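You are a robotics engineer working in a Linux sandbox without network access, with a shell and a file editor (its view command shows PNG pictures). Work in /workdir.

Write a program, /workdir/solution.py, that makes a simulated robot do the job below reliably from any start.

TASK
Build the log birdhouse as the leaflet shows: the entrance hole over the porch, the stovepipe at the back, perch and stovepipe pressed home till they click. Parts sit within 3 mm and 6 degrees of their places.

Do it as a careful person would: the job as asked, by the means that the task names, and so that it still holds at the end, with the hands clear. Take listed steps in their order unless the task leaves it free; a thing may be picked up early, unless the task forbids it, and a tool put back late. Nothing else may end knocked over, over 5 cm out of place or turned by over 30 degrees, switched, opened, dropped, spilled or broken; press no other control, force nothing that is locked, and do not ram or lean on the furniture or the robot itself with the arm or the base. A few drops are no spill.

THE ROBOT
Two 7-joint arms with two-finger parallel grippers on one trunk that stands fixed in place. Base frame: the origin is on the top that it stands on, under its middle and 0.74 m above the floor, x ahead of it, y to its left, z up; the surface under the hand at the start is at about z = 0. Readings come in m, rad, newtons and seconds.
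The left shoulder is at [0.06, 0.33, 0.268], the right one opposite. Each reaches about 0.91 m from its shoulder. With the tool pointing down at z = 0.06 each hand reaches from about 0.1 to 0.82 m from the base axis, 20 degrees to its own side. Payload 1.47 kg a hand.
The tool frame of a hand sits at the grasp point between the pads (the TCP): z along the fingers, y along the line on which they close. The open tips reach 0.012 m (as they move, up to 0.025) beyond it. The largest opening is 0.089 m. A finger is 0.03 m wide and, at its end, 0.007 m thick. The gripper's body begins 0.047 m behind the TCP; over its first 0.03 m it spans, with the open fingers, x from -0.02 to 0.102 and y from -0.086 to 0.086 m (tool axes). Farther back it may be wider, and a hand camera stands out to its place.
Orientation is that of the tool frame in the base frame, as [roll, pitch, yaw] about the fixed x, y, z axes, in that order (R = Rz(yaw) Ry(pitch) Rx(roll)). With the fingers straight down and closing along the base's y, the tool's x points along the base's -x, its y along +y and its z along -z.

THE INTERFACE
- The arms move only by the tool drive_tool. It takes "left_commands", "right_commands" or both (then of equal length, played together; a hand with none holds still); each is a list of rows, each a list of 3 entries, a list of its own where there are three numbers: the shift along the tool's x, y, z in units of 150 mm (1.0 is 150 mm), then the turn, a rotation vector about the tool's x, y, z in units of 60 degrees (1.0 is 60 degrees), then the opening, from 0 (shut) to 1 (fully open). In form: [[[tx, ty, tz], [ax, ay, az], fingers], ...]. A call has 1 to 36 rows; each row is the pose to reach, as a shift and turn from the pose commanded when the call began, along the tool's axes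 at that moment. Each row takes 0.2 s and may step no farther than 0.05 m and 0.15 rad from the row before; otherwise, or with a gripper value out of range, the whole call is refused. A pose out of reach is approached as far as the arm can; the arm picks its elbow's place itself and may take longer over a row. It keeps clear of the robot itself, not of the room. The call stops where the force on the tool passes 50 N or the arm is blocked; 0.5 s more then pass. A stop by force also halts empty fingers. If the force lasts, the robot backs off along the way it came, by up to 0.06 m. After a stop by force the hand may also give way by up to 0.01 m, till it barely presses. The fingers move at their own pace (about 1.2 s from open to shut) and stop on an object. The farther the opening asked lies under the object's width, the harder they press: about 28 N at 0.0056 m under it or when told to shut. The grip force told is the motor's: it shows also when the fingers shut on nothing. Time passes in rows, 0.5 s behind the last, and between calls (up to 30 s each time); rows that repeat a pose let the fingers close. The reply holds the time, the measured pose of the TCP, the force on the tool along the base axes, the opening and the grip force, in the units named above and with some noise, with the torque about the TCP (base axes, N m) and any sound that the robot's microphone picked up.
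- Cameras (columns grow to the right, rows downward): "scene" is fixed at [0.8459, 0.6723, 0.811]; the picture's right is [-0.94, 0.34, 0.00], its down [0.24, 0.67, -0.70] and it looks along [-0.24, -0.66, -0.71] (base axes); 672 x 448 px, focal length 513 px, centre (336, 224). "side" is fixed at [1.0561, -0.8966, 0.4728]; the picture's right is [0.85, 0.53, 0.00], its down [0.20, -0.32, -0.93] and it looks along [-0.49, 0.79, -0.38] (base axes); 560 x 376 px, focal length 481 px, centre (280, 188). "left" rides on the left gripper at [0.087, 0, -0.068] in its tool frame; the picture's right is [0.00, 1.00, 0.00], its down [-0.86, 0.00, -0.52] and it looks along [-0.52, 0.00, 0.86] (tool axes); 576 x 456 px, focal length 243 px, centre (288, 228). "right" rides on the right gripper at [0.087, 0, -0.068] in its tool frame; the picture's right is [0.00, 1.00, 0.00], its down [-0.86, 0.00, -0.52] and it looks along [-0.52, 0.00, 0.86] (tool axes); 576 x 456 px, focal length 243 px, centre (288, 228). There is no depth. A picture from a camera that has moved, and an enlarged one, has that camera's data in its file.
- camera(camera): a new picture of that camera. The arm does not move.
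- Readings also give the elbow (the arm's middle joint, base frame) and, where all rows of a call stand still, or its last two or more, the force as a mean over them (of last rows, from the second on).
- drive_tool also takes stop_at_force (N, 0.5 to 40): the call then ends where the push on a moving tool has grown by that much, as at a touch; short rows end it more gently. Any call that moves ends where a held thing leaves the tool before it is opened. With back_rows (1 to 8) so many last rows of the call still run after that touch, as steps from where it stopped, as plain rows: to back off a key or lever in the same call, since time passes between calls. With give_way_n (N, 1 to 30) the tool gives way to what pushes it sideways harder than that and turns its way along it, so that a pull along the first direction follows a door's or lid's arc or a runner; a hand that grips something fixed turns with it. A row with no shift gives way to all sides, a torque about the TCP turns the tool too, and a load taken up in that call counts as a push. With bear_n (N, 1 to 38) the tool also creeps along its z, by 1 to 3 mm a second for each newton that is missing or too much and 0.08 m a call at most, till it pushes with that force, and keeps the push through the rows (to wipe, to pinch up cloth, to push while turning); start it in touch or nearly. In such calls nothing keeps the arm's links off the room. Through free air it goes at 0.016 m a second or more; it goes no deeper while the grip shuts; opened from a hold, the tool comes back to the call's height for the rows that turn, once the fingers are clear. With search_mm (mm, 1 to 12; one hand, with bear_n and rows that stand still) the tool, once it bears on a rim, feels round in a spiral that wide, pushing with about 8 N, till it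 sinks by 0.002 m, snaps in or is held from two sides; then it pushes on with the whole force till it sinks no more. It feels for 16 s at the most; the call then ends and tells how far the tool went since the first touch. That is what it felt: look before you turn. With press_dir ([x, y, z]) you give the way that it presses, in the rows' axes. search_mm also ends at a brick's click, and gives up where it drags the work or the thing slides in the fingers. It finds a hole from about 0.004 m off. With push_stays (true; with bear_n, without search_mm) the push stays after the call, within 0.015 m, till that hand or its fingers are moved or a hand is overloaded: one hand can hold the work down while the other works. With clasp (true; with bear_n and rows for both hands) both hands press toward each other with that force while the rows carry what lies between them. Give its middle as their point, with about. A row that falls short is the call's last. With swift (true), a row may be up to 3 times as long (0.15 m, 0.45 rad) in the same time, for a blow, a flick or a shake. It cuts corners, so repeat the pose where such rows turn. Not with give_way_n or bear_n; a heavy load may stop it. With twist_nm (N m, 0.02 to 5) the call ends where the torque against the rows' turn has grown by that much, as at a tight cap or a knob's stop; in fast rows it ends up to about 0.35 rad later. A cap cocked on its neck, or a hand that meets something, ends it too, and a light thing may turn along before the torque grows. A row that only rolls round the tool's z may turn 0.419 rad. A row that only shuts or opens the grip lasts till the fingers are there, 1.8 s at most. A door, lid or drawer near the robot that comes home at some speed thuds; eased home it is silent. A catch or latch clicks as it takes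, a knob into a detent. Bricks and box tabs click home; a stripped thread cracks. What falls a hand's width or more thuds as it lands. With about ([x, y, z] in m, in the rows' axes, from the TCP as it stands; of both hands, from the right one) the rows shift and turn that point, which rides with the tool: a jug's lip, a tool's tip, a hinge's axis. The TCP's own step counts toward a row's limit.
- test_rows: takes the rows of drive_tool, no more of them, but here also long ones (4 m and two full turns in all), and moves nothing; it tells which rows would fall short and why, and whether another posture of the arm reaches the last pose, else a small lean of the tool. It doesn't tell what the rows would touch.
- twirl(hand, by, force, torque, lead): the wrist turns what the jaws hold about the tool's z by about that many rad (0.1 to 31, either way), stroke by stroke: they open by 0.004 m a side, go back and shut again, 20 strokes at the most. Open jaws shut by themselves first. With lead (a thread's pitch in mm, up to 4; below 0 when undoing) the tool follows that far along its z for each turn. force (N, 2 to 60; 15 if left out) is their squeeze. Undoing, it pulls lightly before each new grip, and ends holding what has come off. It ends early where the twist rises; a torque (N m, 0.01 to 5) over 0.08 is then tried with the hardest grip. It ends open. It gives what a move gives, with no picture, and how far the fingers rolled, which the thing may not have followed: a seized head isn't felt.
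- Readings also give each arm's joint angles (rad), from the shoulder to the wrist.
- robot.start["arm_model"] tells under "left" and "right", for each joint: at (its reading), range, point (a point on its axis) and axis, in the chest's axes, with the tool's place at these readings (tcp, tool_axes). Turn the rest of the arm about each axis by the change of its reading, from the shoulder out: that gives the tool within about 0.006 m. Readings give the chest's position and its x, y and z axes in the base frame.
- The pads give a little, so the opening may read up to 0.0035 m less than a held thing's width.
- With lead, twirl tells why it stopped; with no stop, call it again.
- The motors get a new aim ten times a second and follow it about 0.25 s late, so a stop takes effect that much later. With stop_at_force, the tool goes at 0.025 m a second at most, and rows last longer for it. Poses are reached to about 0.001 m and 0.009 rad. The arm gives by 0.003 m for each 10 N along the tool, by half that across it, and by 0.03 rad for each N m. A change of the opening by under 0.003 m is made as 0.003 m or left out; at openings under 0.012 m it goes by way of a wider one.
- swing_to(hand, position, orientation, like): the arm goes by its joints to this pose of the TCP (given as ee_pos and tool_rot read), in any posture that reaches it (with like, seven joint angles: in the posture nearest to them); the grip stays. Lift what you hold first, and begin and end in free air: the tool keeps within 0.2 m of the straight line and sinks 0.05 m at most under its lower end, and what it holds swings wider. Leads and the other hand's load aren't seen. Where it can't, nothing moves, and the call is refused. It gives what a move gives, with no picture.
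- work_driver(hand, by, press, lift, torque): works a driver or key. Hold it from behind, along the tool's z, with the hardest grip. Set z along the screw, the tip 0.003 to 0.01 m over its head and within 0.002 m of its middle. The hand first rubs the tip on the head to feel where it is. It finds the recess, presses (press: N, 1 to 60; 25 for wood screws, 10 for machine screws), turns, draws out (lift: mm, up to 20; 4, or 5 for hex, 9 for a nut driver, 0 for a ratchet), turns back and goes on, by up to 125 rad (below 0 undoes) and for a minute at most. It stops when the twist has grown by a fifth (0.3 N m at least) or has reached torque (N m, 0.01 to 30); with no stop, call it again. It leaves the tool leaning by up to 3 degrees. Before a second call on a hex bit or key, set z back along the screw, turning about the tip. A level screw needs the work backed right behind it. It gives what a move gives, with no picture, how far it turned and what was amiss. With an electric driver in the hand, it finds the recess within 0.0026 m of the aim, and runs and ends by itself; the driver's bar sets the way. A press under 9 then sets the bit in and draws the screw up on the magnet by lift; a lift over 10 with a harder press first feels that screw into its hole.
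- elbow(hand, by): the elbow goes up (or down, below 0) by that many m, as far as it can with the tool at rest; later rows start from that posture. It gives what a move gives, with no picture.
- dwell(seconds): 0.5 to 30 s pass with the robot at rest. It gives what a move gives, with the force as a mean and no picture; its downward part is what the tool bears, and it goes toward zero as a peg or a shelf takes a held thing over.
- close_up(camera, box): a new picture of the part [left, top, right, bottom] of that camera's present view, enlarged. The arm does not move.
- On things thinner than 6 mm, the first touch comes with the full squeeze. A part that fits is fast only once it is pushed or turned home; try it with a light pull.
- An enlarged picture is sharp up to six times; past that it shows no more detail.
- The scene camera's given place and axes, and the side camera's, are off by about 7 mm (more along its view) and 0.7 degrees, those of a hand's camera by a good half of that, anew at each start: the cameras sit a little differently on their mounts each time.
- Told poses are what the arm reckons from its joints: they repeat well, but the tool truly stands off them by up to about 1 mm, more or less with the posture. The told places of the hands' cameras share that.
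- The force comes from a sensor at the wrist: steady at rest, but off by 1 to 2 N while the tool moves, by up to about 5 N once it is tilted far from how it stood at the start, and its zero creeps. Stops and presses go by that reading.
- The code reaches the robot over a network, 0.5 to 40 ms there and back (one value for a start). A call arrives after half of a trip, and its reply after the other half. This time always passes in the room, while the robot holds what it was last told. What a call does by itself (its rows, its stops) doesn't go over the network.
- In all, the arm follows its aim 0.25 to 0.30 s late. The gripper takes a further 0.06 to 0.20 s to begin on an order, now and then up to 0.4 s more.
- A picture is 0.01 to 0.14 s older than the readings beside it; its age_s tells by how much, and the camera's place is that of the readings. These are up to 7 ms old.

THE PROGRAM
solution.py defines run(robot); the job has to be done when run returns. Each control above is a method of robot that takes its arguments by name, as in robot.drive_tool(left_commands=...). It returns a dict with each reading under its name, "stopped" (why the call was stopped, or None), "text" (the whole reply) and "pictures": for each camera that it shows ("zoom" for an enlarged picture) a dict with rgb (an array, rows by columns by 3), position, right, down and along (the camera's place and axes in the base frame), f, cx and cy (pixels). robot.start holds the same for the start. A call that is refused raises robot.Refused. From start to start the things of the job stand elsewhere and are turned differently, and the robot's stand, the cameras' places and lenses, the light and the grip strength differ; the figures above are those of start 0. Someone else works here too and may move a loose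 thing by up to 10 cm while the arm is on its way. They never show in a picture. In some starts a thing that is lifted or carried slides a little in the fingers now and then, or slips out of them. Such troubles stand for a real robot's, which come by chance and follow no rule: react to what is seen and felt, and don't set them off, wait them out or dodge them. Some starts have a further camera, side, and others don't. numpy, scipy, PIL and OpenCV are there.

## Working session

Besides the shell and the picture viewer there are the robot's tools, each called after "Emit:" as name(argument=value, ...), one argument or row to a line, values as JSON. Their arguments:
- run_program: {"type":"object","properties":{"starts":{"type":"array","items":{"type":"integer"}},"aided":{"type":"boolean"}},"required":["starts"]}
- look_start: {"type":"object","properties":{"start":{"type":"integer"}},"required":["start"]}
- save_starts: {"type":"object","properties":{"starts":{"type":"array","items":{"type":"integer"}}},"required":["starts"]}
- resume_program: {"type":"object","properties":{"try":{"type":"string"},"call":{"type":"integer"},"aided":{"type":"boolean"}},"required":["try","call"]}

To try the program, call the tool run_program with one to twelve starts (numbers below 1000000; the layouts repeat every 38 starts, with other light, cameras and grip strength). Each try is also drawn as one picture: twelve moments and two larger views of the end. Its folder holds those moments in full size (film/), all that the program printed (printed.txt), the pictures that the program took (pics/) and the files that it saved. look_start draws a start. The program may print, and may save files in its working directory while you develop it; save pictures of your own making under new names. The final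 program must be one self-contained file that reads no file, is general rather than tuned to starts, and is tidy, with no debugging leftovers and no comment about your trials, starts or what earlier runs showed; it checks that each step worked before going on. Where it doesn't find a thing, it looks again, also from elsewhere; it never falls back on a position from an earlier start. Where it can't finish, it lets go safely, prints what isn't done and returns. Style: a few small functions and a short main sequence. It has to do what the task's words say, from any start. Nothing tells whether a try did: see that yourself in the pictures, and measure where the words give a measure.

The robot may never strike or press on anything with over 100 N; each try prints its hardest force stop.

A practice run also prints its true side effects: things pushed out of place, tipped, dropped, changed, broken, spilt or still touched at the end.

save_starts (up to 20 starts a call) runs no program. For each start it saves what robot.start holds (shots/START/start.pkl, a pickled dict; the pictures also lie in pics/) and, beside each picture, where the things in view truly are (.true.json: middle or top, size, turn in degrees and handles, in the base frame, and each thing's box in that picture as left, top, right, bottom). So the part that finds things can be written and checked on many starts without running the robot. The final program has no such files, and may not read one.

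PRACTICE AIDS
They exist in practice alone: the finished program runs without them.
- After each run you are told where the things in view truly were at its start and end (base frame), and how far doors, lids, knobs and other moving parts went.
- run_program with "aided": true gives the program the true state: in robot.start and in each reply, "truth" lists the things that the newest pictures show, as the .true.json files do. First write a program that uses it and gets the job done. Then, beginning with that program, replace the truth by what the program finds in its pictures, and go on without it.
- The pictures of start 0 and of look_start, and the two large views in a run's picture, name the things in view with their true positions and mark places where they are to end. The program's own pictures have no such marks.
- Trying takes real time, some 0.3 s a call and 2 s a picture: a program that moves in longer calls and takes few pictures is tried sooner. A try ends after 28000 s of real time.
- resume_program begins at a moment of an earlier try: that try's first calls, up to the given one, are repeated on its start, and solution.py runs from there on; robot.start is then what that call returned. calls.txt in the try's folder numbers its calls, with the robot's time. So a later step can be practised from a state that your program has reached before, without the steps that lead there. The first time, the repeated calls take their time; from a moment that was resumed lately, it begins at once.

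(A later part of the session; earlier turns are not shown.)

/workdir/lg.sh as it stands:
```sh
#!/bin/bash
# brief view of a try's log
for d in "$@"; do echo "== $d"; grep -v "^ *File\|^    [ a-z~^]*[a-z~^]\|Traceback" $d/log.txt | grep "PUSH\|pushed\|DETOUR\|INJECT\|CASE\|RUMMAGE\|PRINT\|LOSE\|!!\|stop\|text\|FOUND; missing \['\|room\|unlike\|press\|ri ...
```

Emit:
run_program(
  starts=[20,21,22,23,24,25],
)

```text
start 20: the program ran to its end; ended at 1029 s after 698 calls; force stops 0; side effects: none; picture: runs/051_start20/film.png
truly, at the start (base frame, m): split sill log middle [0.686, -0.05, 0.014], turned 90.0 degrees; split sill log middle [0.634, -0.05, 0.014], turned 90.0 degrees; notched log middle [0.708, -0.23, 0.019], turned 66.0 degrees; notched log middle [0.695, -0.502, 0.019], turned -80.0 degrees; notched log middle [0.616, -0.25, 0.02], turned 90.0 degrees; notched log middle [0.616, -0.42, 0.02], turned 90.0 degrees; notched log middle [0.562, -0.25, 0.02], turned 90.0 degrees; notched log middle [0.562, -0.42, 0.02], turned 90.0 degrees; notched log middle [0.508, -0.25, 0.02], turned 90.0 degrees; notched log middle [0.508, -0.42, 0.02], turned 90.0 degrees; notched log middle [0.454, -0.25, 0.02], turned 90.0 degrees; notched log middle [0.454, -0.42, 0.02], turned 90.0 degrees; notched log middle [0.319, -0.247, 0.011], turned -74.0 degrees; notched log middle [0.4, -0.42, 0.02], turned 90.0 degrees; entrance gable middle [0.587, 0.097, 0.049], turned 174.0 degrees; plain gable middle [0.465, 0.145, 0.049], turned 180.0 degrees
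truly, at the end (base frame, m): split sill log middle [0.465, -0.098, 0.026], turned 180.0 degrees; split sill log middle [0.466, -0.001, 0.026], turned -180.0 degrees; notched log middle [0.466, -0.002, 0.086], turned 180.0 degrees; notched log middle [0.466, -0.097, 0.086], turned 0.0 degrees; notched log middle [0.466, -0.002, 0.043], turned 180.0 degrees; notched log middle [0.466, -0.098, 0.065], turned 180.0 degrees; notched log middle [0.514, -0.05, 0.075], turned 90.0 degrees; notched log middle [0.466, -0.002, 0.065], turned -180.0 degrees; notched log middle [0.418, -0.05, 0.075], turned 90.0 degrees; notched log middle [0.514, -0.05, 0.054], turned -90.0 degrees; notched log middle [0.514, -0.05, 0.032], turned -90.0 degrees; notched log middle [0.465, -0.098, 0.043], turned 180.0 degrees; notched log middle [0.418, -0.05, 0.032], turned -90.0 degrees; notched log middle [0.418, -0.05, 0.054], turned -90.0 degrees; entrance gable middle [0.514, -0.05, 0.126], turned 90.0 degrees; plain gable middle [0.417, -0.049, 0.126], turned 89.0 degrees
log: the log is not where it was
plain gable: the left arm was stopped (stopped in row 4 (left hand): the held thing left the tool; the commanded pose is now the measured one)
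END real 1938 leant 0

start 21: the program ran to its end; ended at 925 s after 627 calls; force stops 0; side effects: none; picture: runs/051_start21/film.png
truly, at the start (base frame, m): split sill log middle [0.689, -0.015, 0.014], turned -78.0 degrees; split sill log middle [0.634, -0.05, 0.014], turned 90.0 degrees; notched log middle [0.69, -0.216, 0.02], turned 115.0 degrees; notched log middle [0.67, -0.42, 0.02], turned 90.0 degrees; notched log middle [0.616, -0.25, 0.02], turned 90.0 degrees; notched log middle [0.616, -0.42, 0.02], turned 90.0 degrees; notched log middle [0.562, -0.25, 0.02], turned 90.0 degrees; notched log middle [0.562, -0.42, 0.02], turned 90.0 degrees; notched log middle [0.508, -0.25, 0.02], turned 90.0 degrees; notched log middle [0.508, -0.42, 0.02], turned 90.0 degrees; notched log middle [0.454, -0.25, 0.02], turned 90.0 degrees; notched log middle [0.454, -0.42, 0.02], turned 90.0 degrees; notched log middle [0.334, -0.228, 0.011], turned -90.0 degrees; notched log middle [0.4, -0.42, 0.02], turned 90.0 degrees; entrance gable middle [0.418, 0.082, 0.049], turned 164.0 degrees; plain gable middle [0.465, 0.145, 0.049], turned -180.0 degrees
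truly, at the end (base frame, m): split sill log middle [0.466, -0.001, 0.026], turned 180.0 degrees; split sill log middle [0.466, -0.097, 0.026], turned 0.0 degrees; notched log middle [0.513, -0.05, 0.054], turned 90.0 degrees; notched log middle [0.466, -0.001, 0.086], turned 0.0 degrees; notched log middle [0.465, -0.097, 0.043], turned 180.0 degrees; notched log middle [0.418, -0.05, 0.075], turned -90.0 degrees; notched log middle [0.514, -0.049, 0.032], turned -90.0 degrees; notched log middle [0.514, -0.05, 0.075], turned -90.0 degrees; notched log middle [0.465, -0.097, 0.086], turned 0.0 degrees; notched log middle [0.466, -0.097, 0.065], turned 180.0 degrees; notched log middle [0.466, -0.001, 0.043], turned -1.0 degrees; notched log middle [0.466, -0.002, 0.065], turned 180.0 degrees; notched log middle [0.418, -0.05, 0.032], turned -90.0 degrees; notched log middle [0.418, -0.049, 0.054], turned -90.0 degrees; entrance gable middle [0.513, -0.05, 0.126], turned 90.0 degrees; plain gable middle [0.417, -0.048, 0.126], turned 89.0 degrees
log: the log is not where it was
log: the log is not where it was
log: the log is not where it was
log: the log is not where it was
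log: the log is not where it was
log: the right arm was stopped (stopped in row 3 (right hand): the held thing left the tool; the commanded pose is now the measured one)
END real 2124 leant 0

start 22: the program ran to its end; ended at 1018 s after 670 calls; force stops 0; side effects: none; picture: runs/051_start22/film.png
truly, at the start (base frame, m): split sill log middle [0.697, 0.065, 0.014], turned 96.0 degrees; split sill log middle [0.634, -0.05, 0.014], turned 90.0 degrees; notched log middle [0.662, -0.248, 0.02], turned 87.0 degrees; notched log middle [0.723, -0.318, 0.011], turned 91.0 degrees; notched log middle [0.616, -0.25, 0.02], turned 90.0 degrees; notched log middle [0.616, -0.42, 0.02], turned 90.0 degrees; notched log middle [0.562, -0.25, 0.02], turned 90.0 degrees; notched log middle [0.562, -0.42, 0.02], turned 90.0 degrees; notched log middle [0.508, -0.25, 0.02], turned 90.0 degrees; notched log middle [0.508, -0.42, 0.02], turned 90.0 degrees; notched log middle [0.454, -0.25, 0.02], turned 90.0 degrees; notched log middle [0.454, -0.42, 0.02], turned 90.0 degrees; notched log middle [0.366, -0.251, 0.02], turned 115.0 degrees; notched log middle [0.4, -0.42, 0.02], turned 90.0 degrees; entrance gable middle [0.454, 0.083, 0.049], turned 179.0 degrees; plain gable middle [0.465, 0.145, 0.049], turned -180.0 degrees
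truly, at the end (base frame, m): split sill log middle [0.465, -0.099, 0.026], turned 0.0 degrees; split sill log middle [0.465, -0.003, 0.026], turned 0.0 degrees; notched log middle [0.416, -0.051, 0.054], turned -90.0 degrees; notched log middle [0.465, -0.099, 0.086], turned 0.0 degrees; notched log middle [0.512, -0.05, 0.054], turned 90.0 degrees; notched log middle [0.465, -0.003, 0.086], turned -180.0 degrees; notched log middle [0.465, -0.003, 0.043], turned 0.0 degrees; notched log middle [0.513, -0.051, 0.075], turned -90.0 degrees; notched log middle [0.513, -0.051, 0.032], turned -90.0 degrees; notched log middle [0.465, -0.099, 0.065], turned -180.0 degrees; notched log middle [0.417, -0.051, 0.032], turned 90.0 degrees; notched log middle [0.465, -0.003, 0.065], turned 180.0 degrees; notched log middle [0.465, -0.099, 0.043], turned 180.0 degrees; notched log middle [0.417, -0.051, 0.075], turned -90.0 degrees; entrance gable middle [0.513, -0.05, 0.126], turned 90.0 degrees; plain gable middle [0.416, -0.051, 0.126], turned 90.0 degrees
sill: the left arm was stopped (stopped in row 6 (left hand): the held thing left the tool; the commanded pose is now the measured one)
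log: the fingers met something beside the log
END real 1763 leant 0

start 23: the program ran to its end; ended at 1857 s after 1301 calls; force stops 0; side effects: bh pipe is still touched; picture: runs/051_start23/film.png
truly, at the start (base frame, m): split sill log middle [0.715, -0.016, 0.012], turned 100.0 degrees; split sill log middle [0.634, -0.05, 0.014], turned 90.0 degrees; notched log middle [0.67, -0.25, 0.02], turned 90.0 degrees; notched log middle [0.73, -0.48, 0.011], turned -105.0 degrees; notched log middle [0.616, -0.25, 0.02], turned 90.0 degrees; notched log middle [0.616, -0.42, 0.02], turned 90.0 degrees; notched log middle [0.562, -0.25, 0.02], turned 90.0 degrees; notched log middle [0.562, -0.42, 0.02], turned 90.0 degrees; notched log middle [0.508, -0.25, 0.02], turned 90.0 degrees; notched log middle [0.508, -0.42, 0.02], turned 90.0 degrees; notched log middle [0.454, -0.25, 0.02], turned 90.0 degrees; notched log middle [0.454, -0.42, 0.02], turned 90.0 degrees; notched log middle [0.4, -0.25, 0.02], turned 90.0 degrees; notched log middle [0.4, -0.42, 0.02], turned 90.0 degrees; entrance gable middle [0.562, 0.1, 0.049], turned -1.0 degrees; plain gable middle [0.4, 0.124, 0.049], turned 26.0 degrees
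truly, at the end (base frame, m): split sill log middle [0.466, -0.098, 0.026], turned 0.0 degrees; split sill log middle [0.465, -0.002, 0.026], turned 0.0 degrees; notched log middle [0.418, -0.05, 0.054], turned -89.0 degrees; notched log middle [0.465, -0.098, 0.086], turned 0.0 degrees; notched log middle [0.514, -0.05, 0.054], turned -90.0 degrees; notched log middle [0.465, -0.002, 0.086], turned 180.0 degrees; notched log middle [0.466, -0.098, 0.043], turned 0.0 degrees; notched log middle [0.513, -0.05, 0.075], turned -90.0 degrees; notched log middle [0.513, -0.051, 0.032], turned -90.0 degrees; notched log middle [0.465, -0.097, 0.065], turned 180.0 degrees; notched log middle [0.465, -0.002, 0.043], turned 0.0 degrees; notched log middle [0.465, -0.002, 0.065], turned -180.0 degrees; notched log middle [0.417, -0.05, 0.032], turned 91.0 degrees; notched log middle [0.418, -0.05, 0.075], turned -90.0 degrees; entrance gable middle [0.513, -0.049, 0.126], turned -90.0 degrees; plain gable middle [0.417, -0.049, 0.126], turned -90.0 degrees
log: the log is not where it was
log: the log is not where it was
log: the log is not where it was
log: the log is not where it was
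log: the log is not where it was
stovepipe: the stovepipe is not in its place
stovepipe: the stovepipe was not found
stovepipe: the stovepipe was not found
stovepipe: the stovepipe was not found
stovepipe: the stovepipe was not found
stovepipe: the stovepipe was not found
stovepipe: the stovepipe was not found
Stopped: the stovepipe could not be put in. Not put in: stovepipe.
END real 2686 leant 0

start 24: the program ran to its end; ended at 917 s after 632 calls; force stops 0; side effects: none; picture: runs/051_start24/film.png
truly, at the start (base frame, m): split sill log middle [0.686, 0.0, 0.014], turned 90.0 degrees; split sill log middle [0.634, 0.0, 0.014], turned 90.0 degrees; notched log middle [0.67, -0.2, 0.02], turned 90.0 degrees; notched log middle [0.67, -0.37, 0.02], turned 90.0 degrees; notched log middle [0.616, -0.2, 0.02], turned 90.0 degrees; notched log middle [0.616, -0.37, 0.02], turned 90.0 degrees; notched log middle [0.562, -0.2, 0.02], turned 90.0 degrees; notched log middle [0.562, -0.37, 0.02], turned 90.0 degrees; notched log middle [0.508, -0.2, 0.02], turned 90.0 degrees; notched log middle [0.508, -0.37, 0.02], turned 90.0 degrees; notched log middle [0.454, -0.2, 0.02], turned 90.0 degrees; notched log middle [0.454, -0.37, 0.02], turned 90.0 degrees; notched log middle [0.4, -0.2, 0.02], turned 90.0 degrees; notched log middle [0.375, -0.46, 0.018], turned 124.0 degrees; entrance gable middle [0.391, 0.216, 0.049], turned -70.0 degrees; plain gable middle [0.525, 0.243, 0.049], turned 20.0 degrees
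truly, at the end (base frame, m): split sill log middle [0.465, 0.048, 0.026], turned 180.0 degrees; split sill log middle [0.465, -0.048, 0.026], turned 0.0 degrees; notched log middle [0.417, 0.0, 0.054], turned -90.0 degrees; notched log middle [0.466, 0.048, 0.086], turned -180.0 degrees; notched log middle [0.513, -0.001, 0.054], turned 90.0 degrees; notched log middle [0.418, 0.0, 0.075], turned -90.0 degrees; notched log middle [0.465, -0.048, 0.043], turned 0.0 degrees; notched log middle [0.514, -0.001, 0.075], turned -90.0 degrees; notched log middle [0.514, -0.001, 0.032], turned -90.0 degrees; notched log middle [0.465, -0.048, 0.065], turned -180.0 degrees; notched log middle [0.465, 0.048, 0.043], turned 0.0 degrees; notched log middle [0.466, 0.048, 0.065], turned 180.0 degrees; notched log middle [0.418, 0.0, 0.032], turned 90.0 degrees; notched log middle [0.464, -0.048, 0.086], turned 180.0 degrees; entrance gable middle [0.514, 0.0, 0.126], turned -90.0 degrees; plain gable middle [0.417, 0.001, 0.126], turned -90.0 degrees
sill: the sill is not where it was
log: the right arm was stopped (stopped in row 3 (right hand): the held thing left the tool; the commanded pose is now the measured one)
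END real 1714 leant 0

start 25: the program ran to its end; ended at 932 s after 627 calls; force stops 0; side effects: none; picture: runs/051_start25/film.png
truly, at the start (base frame, m): split sill log middle [0.686, -0.05, 0.014], turned 90.0 degrees; split sill log middle [0.634, -0.05, 0.014], turned 90.0 degrees; notched log middle [0.67, -0.25, 0.02], turned 90.0 degrees; notched log middle [0.67, -0.42, 0.02], turned 90.0 degrees; notched log middle [0.616, -0.25, 0.02], turned 90.0 degrees; notched log middle [0.616, -0.42, 0.02], turned 90.0 degrees; notched log middle [0.562, -0.25, 0.02], turned 90.0 degrees; notched log middle [0.562, -0.42, 0.02], turned 90.0 degrees; notched log middle [0.508, -0.25, 0.02], turned 90.0 degrees; notched log middle [0.508, -0.42, 0.02], turned 90.0 degrees; notched log middle [0.454, -0.25, 0.02], turned 90.0 degrees; notched log middle [0.454, -0.42, 0.02], turned 90.0 degrees; notched log middle [0.368, -0.255, 0.02], turned 87.0 degrees; notched log middle [0.369, -0.418, 0.02], turned -59.0 degrees; entrance gable middle [0.465, 0.085, 0.049], turned -180.0 degrees; plain gable middle [0.465, 0.145, 0.049], turned -180.0 degrees
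truly, at the end (base frame, m): split sill log middle [0.465, -0.002, 0.026], turned 1.0 degrees; split sill log middle [0.466, -0.098, 0.026], turned 1.0 degrees; notched log middle [0.465, -0.098, 0.043], turned -180.0 degrees; notched log middle [0.417, -0.051, 0.075], turned -89.0 degrees; notched log middle [0.465, -0.002, 0.043], turned -179.0 degrees; notched log middle [0.514, -0.05, 0.075], turned -89.0 degrees; notched log middle [0.465, -0.002, 0.086], turned 1.0 degrees; notched log middle [0.466, -0.098, 0.065], turned -179.0 degrees; notched log middle [0.465, -0.098, 0.086], turned 0.0 degrees; notched log middle [0.513, -0.05, 0.054], turned -89.0 degrees; notched log middle [0.513, -0.05, 0.032], turned -89.0 degrees; notched log middle [0.464, -0.002, 0.065], turned -179.0 degrees; notched log middle [0.417, -0.051, 0.032], turned 91.0 degrees; notched log middle [0.417, -0.05, 0.054], turned 91.0 degrees; entrance gable middle [0.513, -0.049, 0.126], turned 90.0 degrees; plain gable middle [0.417, -0.05, 0.126], turned 90.0 degrees
log: the log is not where it was
END real 1710 leant 0
```

```bash
cd /workdir && sed -n '/STEP stovepipe/,/was not found/p' runs/051_start23/log.txt | cut -c1-185; for s in 21 23; do echo == $s; grep -B4 "PRINT log: the log is not where" runs/051_start$s/log.txt | grep "FETCH\|DETOUR\|refine\|LOSE" | cut -c1-150; done
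```

```text
 675 1012s STEP stovepipe
 675 1012s FETCH stovepipe left w16 cost 7.5 at [613.2 288.6  15.5] to [410.8 -50.9 189.7] tilt 48/35 G [19.8  0.  20.5] open 26 real 1690
 679 1020s  refine stovepipe sup 0.77 [-2.3  0.7  0.   0.1  0.  -0.4] z 15.2 roll 0
 681 1022s  refine stovepipe sup 0.82 [-1.  -0.1  0.1 -0.2  0.  -0.2] z 15.2 roll 0
 682 1024s  feel (6,) short 0.0 [-0.7  0.5 -0. ] F [ 1.7 -0.5  1.4]
 683 1026s  feel (4, 1) short 0.0 [-0.8  0.2 -0.4] F [ 1.7 -0.7  1.4]
 686 1028s  inhand None gap 16.0 sup 0.44 slip [ 0.3  0.1  0.3 -0.  -0.2  0. ] vs goal [-161.2  142.7  365.5 -129.3   10.9 -113. ]
 686 1028s  fetched None gap 16.0 q3 -0.72
 691 1034s   bed [-0.6 -0.2] 247 0.83
 691 1034s  inhand None gap 16.0 sup 0.47 slip [ 0.2  0.1 -0.1  0.   0.1  0. ] vs goal [23.2  0.3 -0.9  0.2 -0.1 -0. ]
 693 1036s   bed [-0.5 -0.5] 260 0.82
 693 1036s  inhand None gap 16.0 sup 0.49 slip [ 0.2  0.1 -0.   0.   0.1  0. ] vs goal [14.3  0.2 -0.8  0.2  0.   0. ]
 696 1041s  feel (6, 1) short 0.0 [0.9 0.4 3.6] F [ 1.5 -1.   5.4]
 703 1054s  feel (4, 1) short 0.0 [-0.1 -0.1  0.4] F [ 0.7 -0.6  0.6]
 704 1055s LOSE stovepipe [410.8 -50.9 185.7]
 704 1055s PRINT stovepipe: the stovepipe is not in its place
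 805 1193s FOUND; missing ['stovepipe'] []
 805 1193s PRINT stovepipe: the stovepipe was not found
== 21
 154  252s FETCH log right w22 cost 3.1 at [ 507.7 -250.    19.5] to [512.5 -50.8  31.4] tilt 8/8 G [-0.  -3.  21.7] open 32 real 451
 158  258s  refine log sup 1.00 [-1.3 -0.   0.3  0.   0.  -0.1] z 19.7 roll 0
 160  260s  refine log sup 0.66 [  2.8   4.    0.1 -27.   -0.    0.1] z 19.8 roll -27
 160  260s FETCH log right w22 cost 3.2 at [ 503.7 -248.4   19.8] to [512.5 -50.8  31.4] tilt 17/24 G [ 5.2 -7.8 22.7] open 32 real 460
 163  264s  refine log sup 0.68 [ 3.   0.5  0.2 27.  -0.   0.2] z 19.8 roll 0
 163  264s FETCH log right w22 cost 3.1 at [ 503.3 -245.4   19.8] to [512.5 -50.8  31.4] tilt 17/17 G [ 5.2 -3.3 23.8] open 32 real 467
 166  268s  refine log sup 0.69 [  1.3  -0.3  -0.  -29.6   0.1  -0.2] z 19.7 roll -30
 216  340s FETCH log right w22 cost 3.0 at [ 503.5 -244.1   19.7] to [464.5  -2.8  42.3] tilt 0/30 G [ 10.  -10.8  19. ] open 32 real 580
 220  346s  refine log sup 0.60 [ 3.9 -0.2 -0.1 29.6 -0.   0.1] z 19.8 roll -0
 220  346s FETCH log right w22 cost 1.4 at [ 503.8 -240.2   19.8] to [464.5  -2.8  42.3] tilt 15/15 G [-5.2 -0.  21.5] open 32 real 587
 223  350s  refine log sup 0.74 [ 0.9  0.2 -0.  50.8  0.   0.1] z 19.8 roll 51
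== 23
 498  721s DETOUR log right w22 cost 37.5 at [ 730.9 -480.5   10.8] to [ 560.  -390.    19.9] tilt 26/20 G [ 49.8 -22.3   9. ] open 32 real 1173
 502  740s  refine log sup 0.88 [ 1.4  0.  -0.4 -0.2 -0.3  0. ] z 10.8 roll -89
 504  742s  refine log sup 0.86 [  0.   -0.    0.2 118.3  -0.    0. ] z 10.8 roll 29
 526  775s FETCH log right w22 cost 4.7 at [ 560.  -390.    19.9] to [465.4 -99.3  85.9] tilt 26/37 G [-5.2 13.4 19.9] open 32 real 1235
 529  780s  refine log sup 0.82 [ 0.6 -0.2  0.2 12.5  0.2  0.1] z 19.8 roll 68
 529  780s DETOUR log right w22 cost 7.9 at [ 560.1 -390.7   19.8] to [ 560.  -390.    19.9] tilt 15/23 G [ 0.  17.3 13.3] open 32 real 1260
 533  804s  refine log sup 0.80 [ 0.5  0.3 -0.7 -8.1  0.1  0. ] z 19.8 roll 59
 533  804s FETCH log right w22 cost 7.0 at [ 561.  -390.7   19.8] to [465.4 -99.3  85.9] tilt 21/46 G [14.8 16.8 17.1] open 32 real 1279
 536  811s  refine log sup 0.96 [   0.2   -0.3    0.5 -146.3    0.    -0.2] z 19.8 roll -87
 555  863s FETCH log right w22 cost 4.9 at [ 560.  -390.    19.9] to [465.4 -99.3  85.9] tilt 26/37 G [  5.2 -13.4  19.9] open 32 real 1375
 559  869s  refine log sup 0.84 [ 0.5 -1.8 -2.6 15.3  0.  -0. ] z 19.8 roll -40
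```

View /workdir/runs/051_start23/film.png

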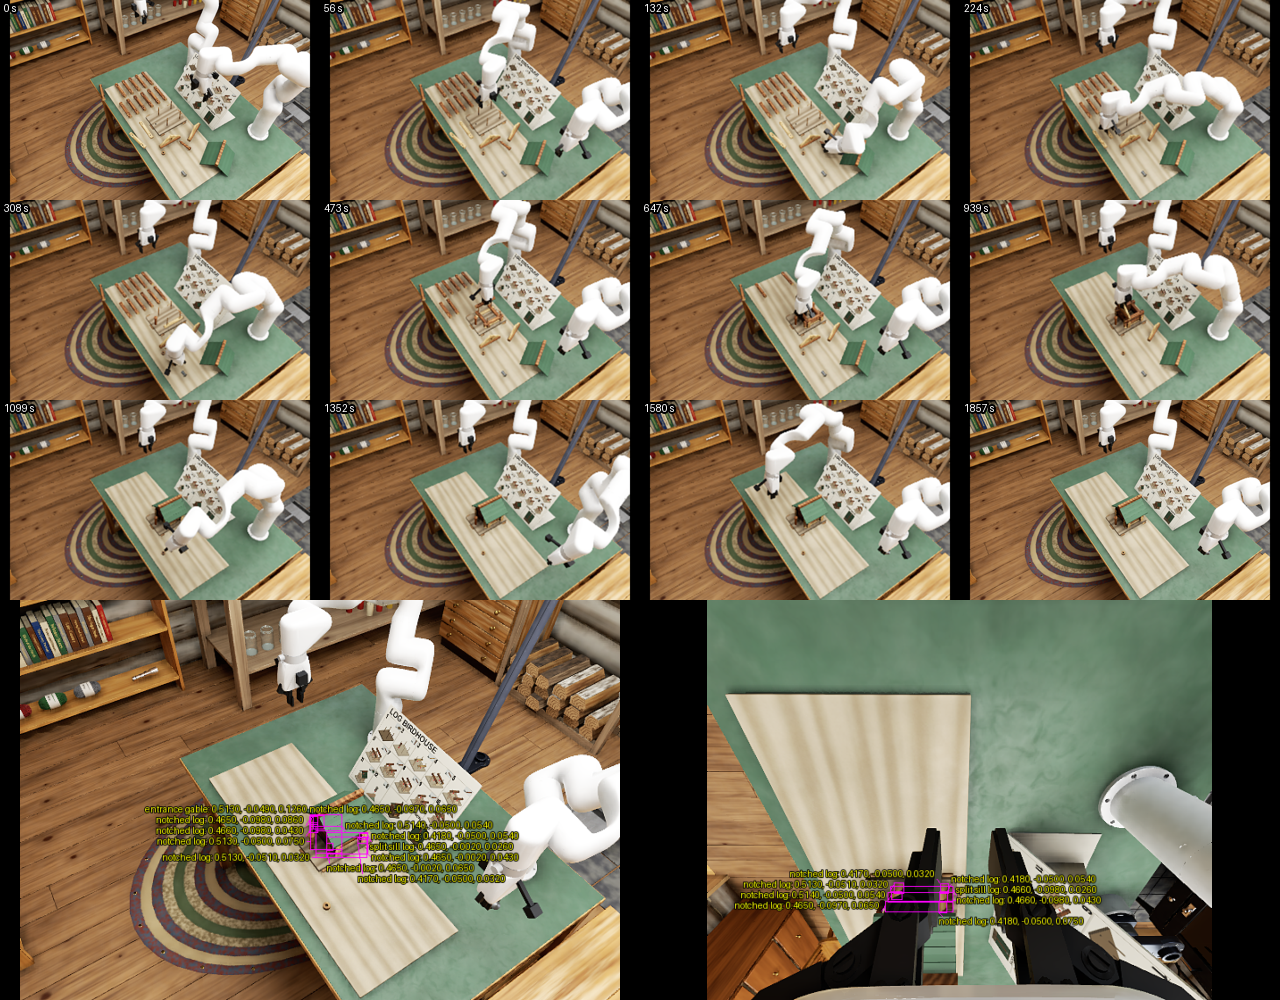

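```bash
cd /workdir && wc -l src/*.py && ls runs/051_start23 | tail -40 && W=230 N=60 ./lg.sh runs/051_start23 | tail -70
```

```text
  235 src/a_geom.py
  191 src/b_view.py
  106 src/b_zsearch.py
  100 src/b_zzfind.py
  200 src/c_arm.py
  196 src/d_plan.py
  253 src/e_bench.py
  490 src/f_build.py
 1771 total
d0637_hand.jpg
d0639_hand.jpg
d0647_seat.jpg
d0654_refine.jpg
d0657_refine.jpg
d0662_hand.jpg
d0667_hand.jpg
d0669_hand.jpg
d0675_seat.jpg
d0679_refine.jpg
d0681_refine.jpg
d0686_hand.jpg
d0691_hand.jpg
d0693_hand.jpg
d0704_lose.jpg
film
film.png
log.txt
pics
printed.txt
solution.py
state0068.pkl
state0104.pkl
state0170.pkl
state0217.pkl
state0243.pkl
state0268.pkl
state0293.pkl
state0318.pkl
state0343.pkl
state0368.pkl
state0393.pkl
state0417.pkl
state0443.pkl
state0471.pkl
state0498.pkl
state0582.pkl
state0622.pkl
state0647.pkl
state0675.pkl
== runs/051_start23
 103  168s    !! heard snap
 103  168s  press [10.0] None [566.  -51.6 116.1] [-2.6  2.2 10.3]
 104  169s PUSH sill [713.1 -17.4   6.9] head 100 roll 16 1 None
 112  181s LOSE sill [715.2 -19.    6.3]
 120  194s  pushed sill [715.2 -19.    6.3] head 100 roll 15 1 True
 120  194s DETOUR sill left w22 cost 5.0 at [633.5 -51.    9. ] to [560.  210.    9.1] tilt 0/0 G [35.   0.  26.9] open 32 real 396
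 170  279s DETOUR sill left w22 cost 8.2 at [700.7 -15.5   9.1] to [570.  200.    9.1] tilt 12/12 G [48.6  0.  28.7] open 32 real 505
 440  647s  press [1.5, 6.2] None [514.2 -50.3  96.2] [-2.4 -0.7  6.6]
 468  683s  press [1.5, 5.8] None [418.3 -55.3  97.9] [-0.6 -0.6  5.8]
 498  721s DETOUR log right w22 cost 37.5 at [ 730.9 -480.5   10.8] to [ 560.  -390.    19.9] tilt 26/20 G [ 49.8 -22.3   9. ] open 32 real 1173
 504  742s PRINT log: the log is not where it was
 504  742s DETOUR log right w22 cost 38.5 at [ 731.5 -479.2   10.8] to [ 560.  -390.    19.9] tilt 26/16 G [26.8 18.4 15.4] open 27 real 1196
 511  758s    room 1.03 [0.271, 0.834, -0.466, 1.63, -0.003, 0.44, -1.274]
 512  759s    room 1.01 [0.265, 0.846, -0.463, 1.621, -0.002, 0.44, -1.274]
 513  760s    room 1.01 [0.265, 0.846, -0.463, 1.621, -0.003, 0.438, -1.274]
 514  762s    room 1.04 [0.269, 0.822, -0.466, 1.625, -0.009, 0.457, -1.278]
 529  780s PRINT log: the log is not where it was
 529  780s DETOUR log right w22 cost 7.9 at [ 560.1 -390.7   19.8] to [ 560.  -390.    19.9] tilt 15/23 G [ 0.  17.3 13.3] open 32 real 1260
 533  804s PRINT log: the log is not where it was
 536  811s DETOUR log right w22 cost 10.1 at [ 560.6 -391.2   19.8] to [ 560.  -390.    19.9] tilt 15/17 G [ -0.  -20.8   6.8] open 32 real 1310
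 559  869s PRINT log: the log is not where it was
 579  896s  press [1.5, 5.8] None [465.4 -85.4 104.7] [0.8 0.7 4. ]
 592  912s  rim 0.04 [400.3 122.6]
 598  919s  rim 0.54 [562.2  98.7]
 704 1055s LOSE stovepipe [410.8 -50.9 185.7]
 704 1055s PRINT stovepipe: the stovepipe is not in its place
 805 1193s FOUND; missing ['stovepipe'] []
 805 1193s PRINT stovepipe: the stovepipe was not found
 904 1320s FOUND; missing ['stovepipe'] []
 904 1320s PRINT stovepipe: the stovepipe was not found
1004 1454s FOUND; missing ['stovepipe'] []
1004 1454s PRINT stovepipe: the stovepipe was not found
1102 1588s FOUND; missing ['stovepipe'] []
1102 1588s PRINT stovepipe: the stovepipe was not found
1200 1721s FOUND; missing ['stovepipe'] []
1200 1721s PRINT stovepipe: the stovepipe was not found
1299 1851s FOUND; missing ['stovepipe'] []
1299 1851s PRINT stovepipe: the stovepipe was not found
1299 1851s PRINT Stopped: the stovepipe could not be put in. Not put in: stovepipe.
1301 1857s PRINT END real 2686 leant 0
```

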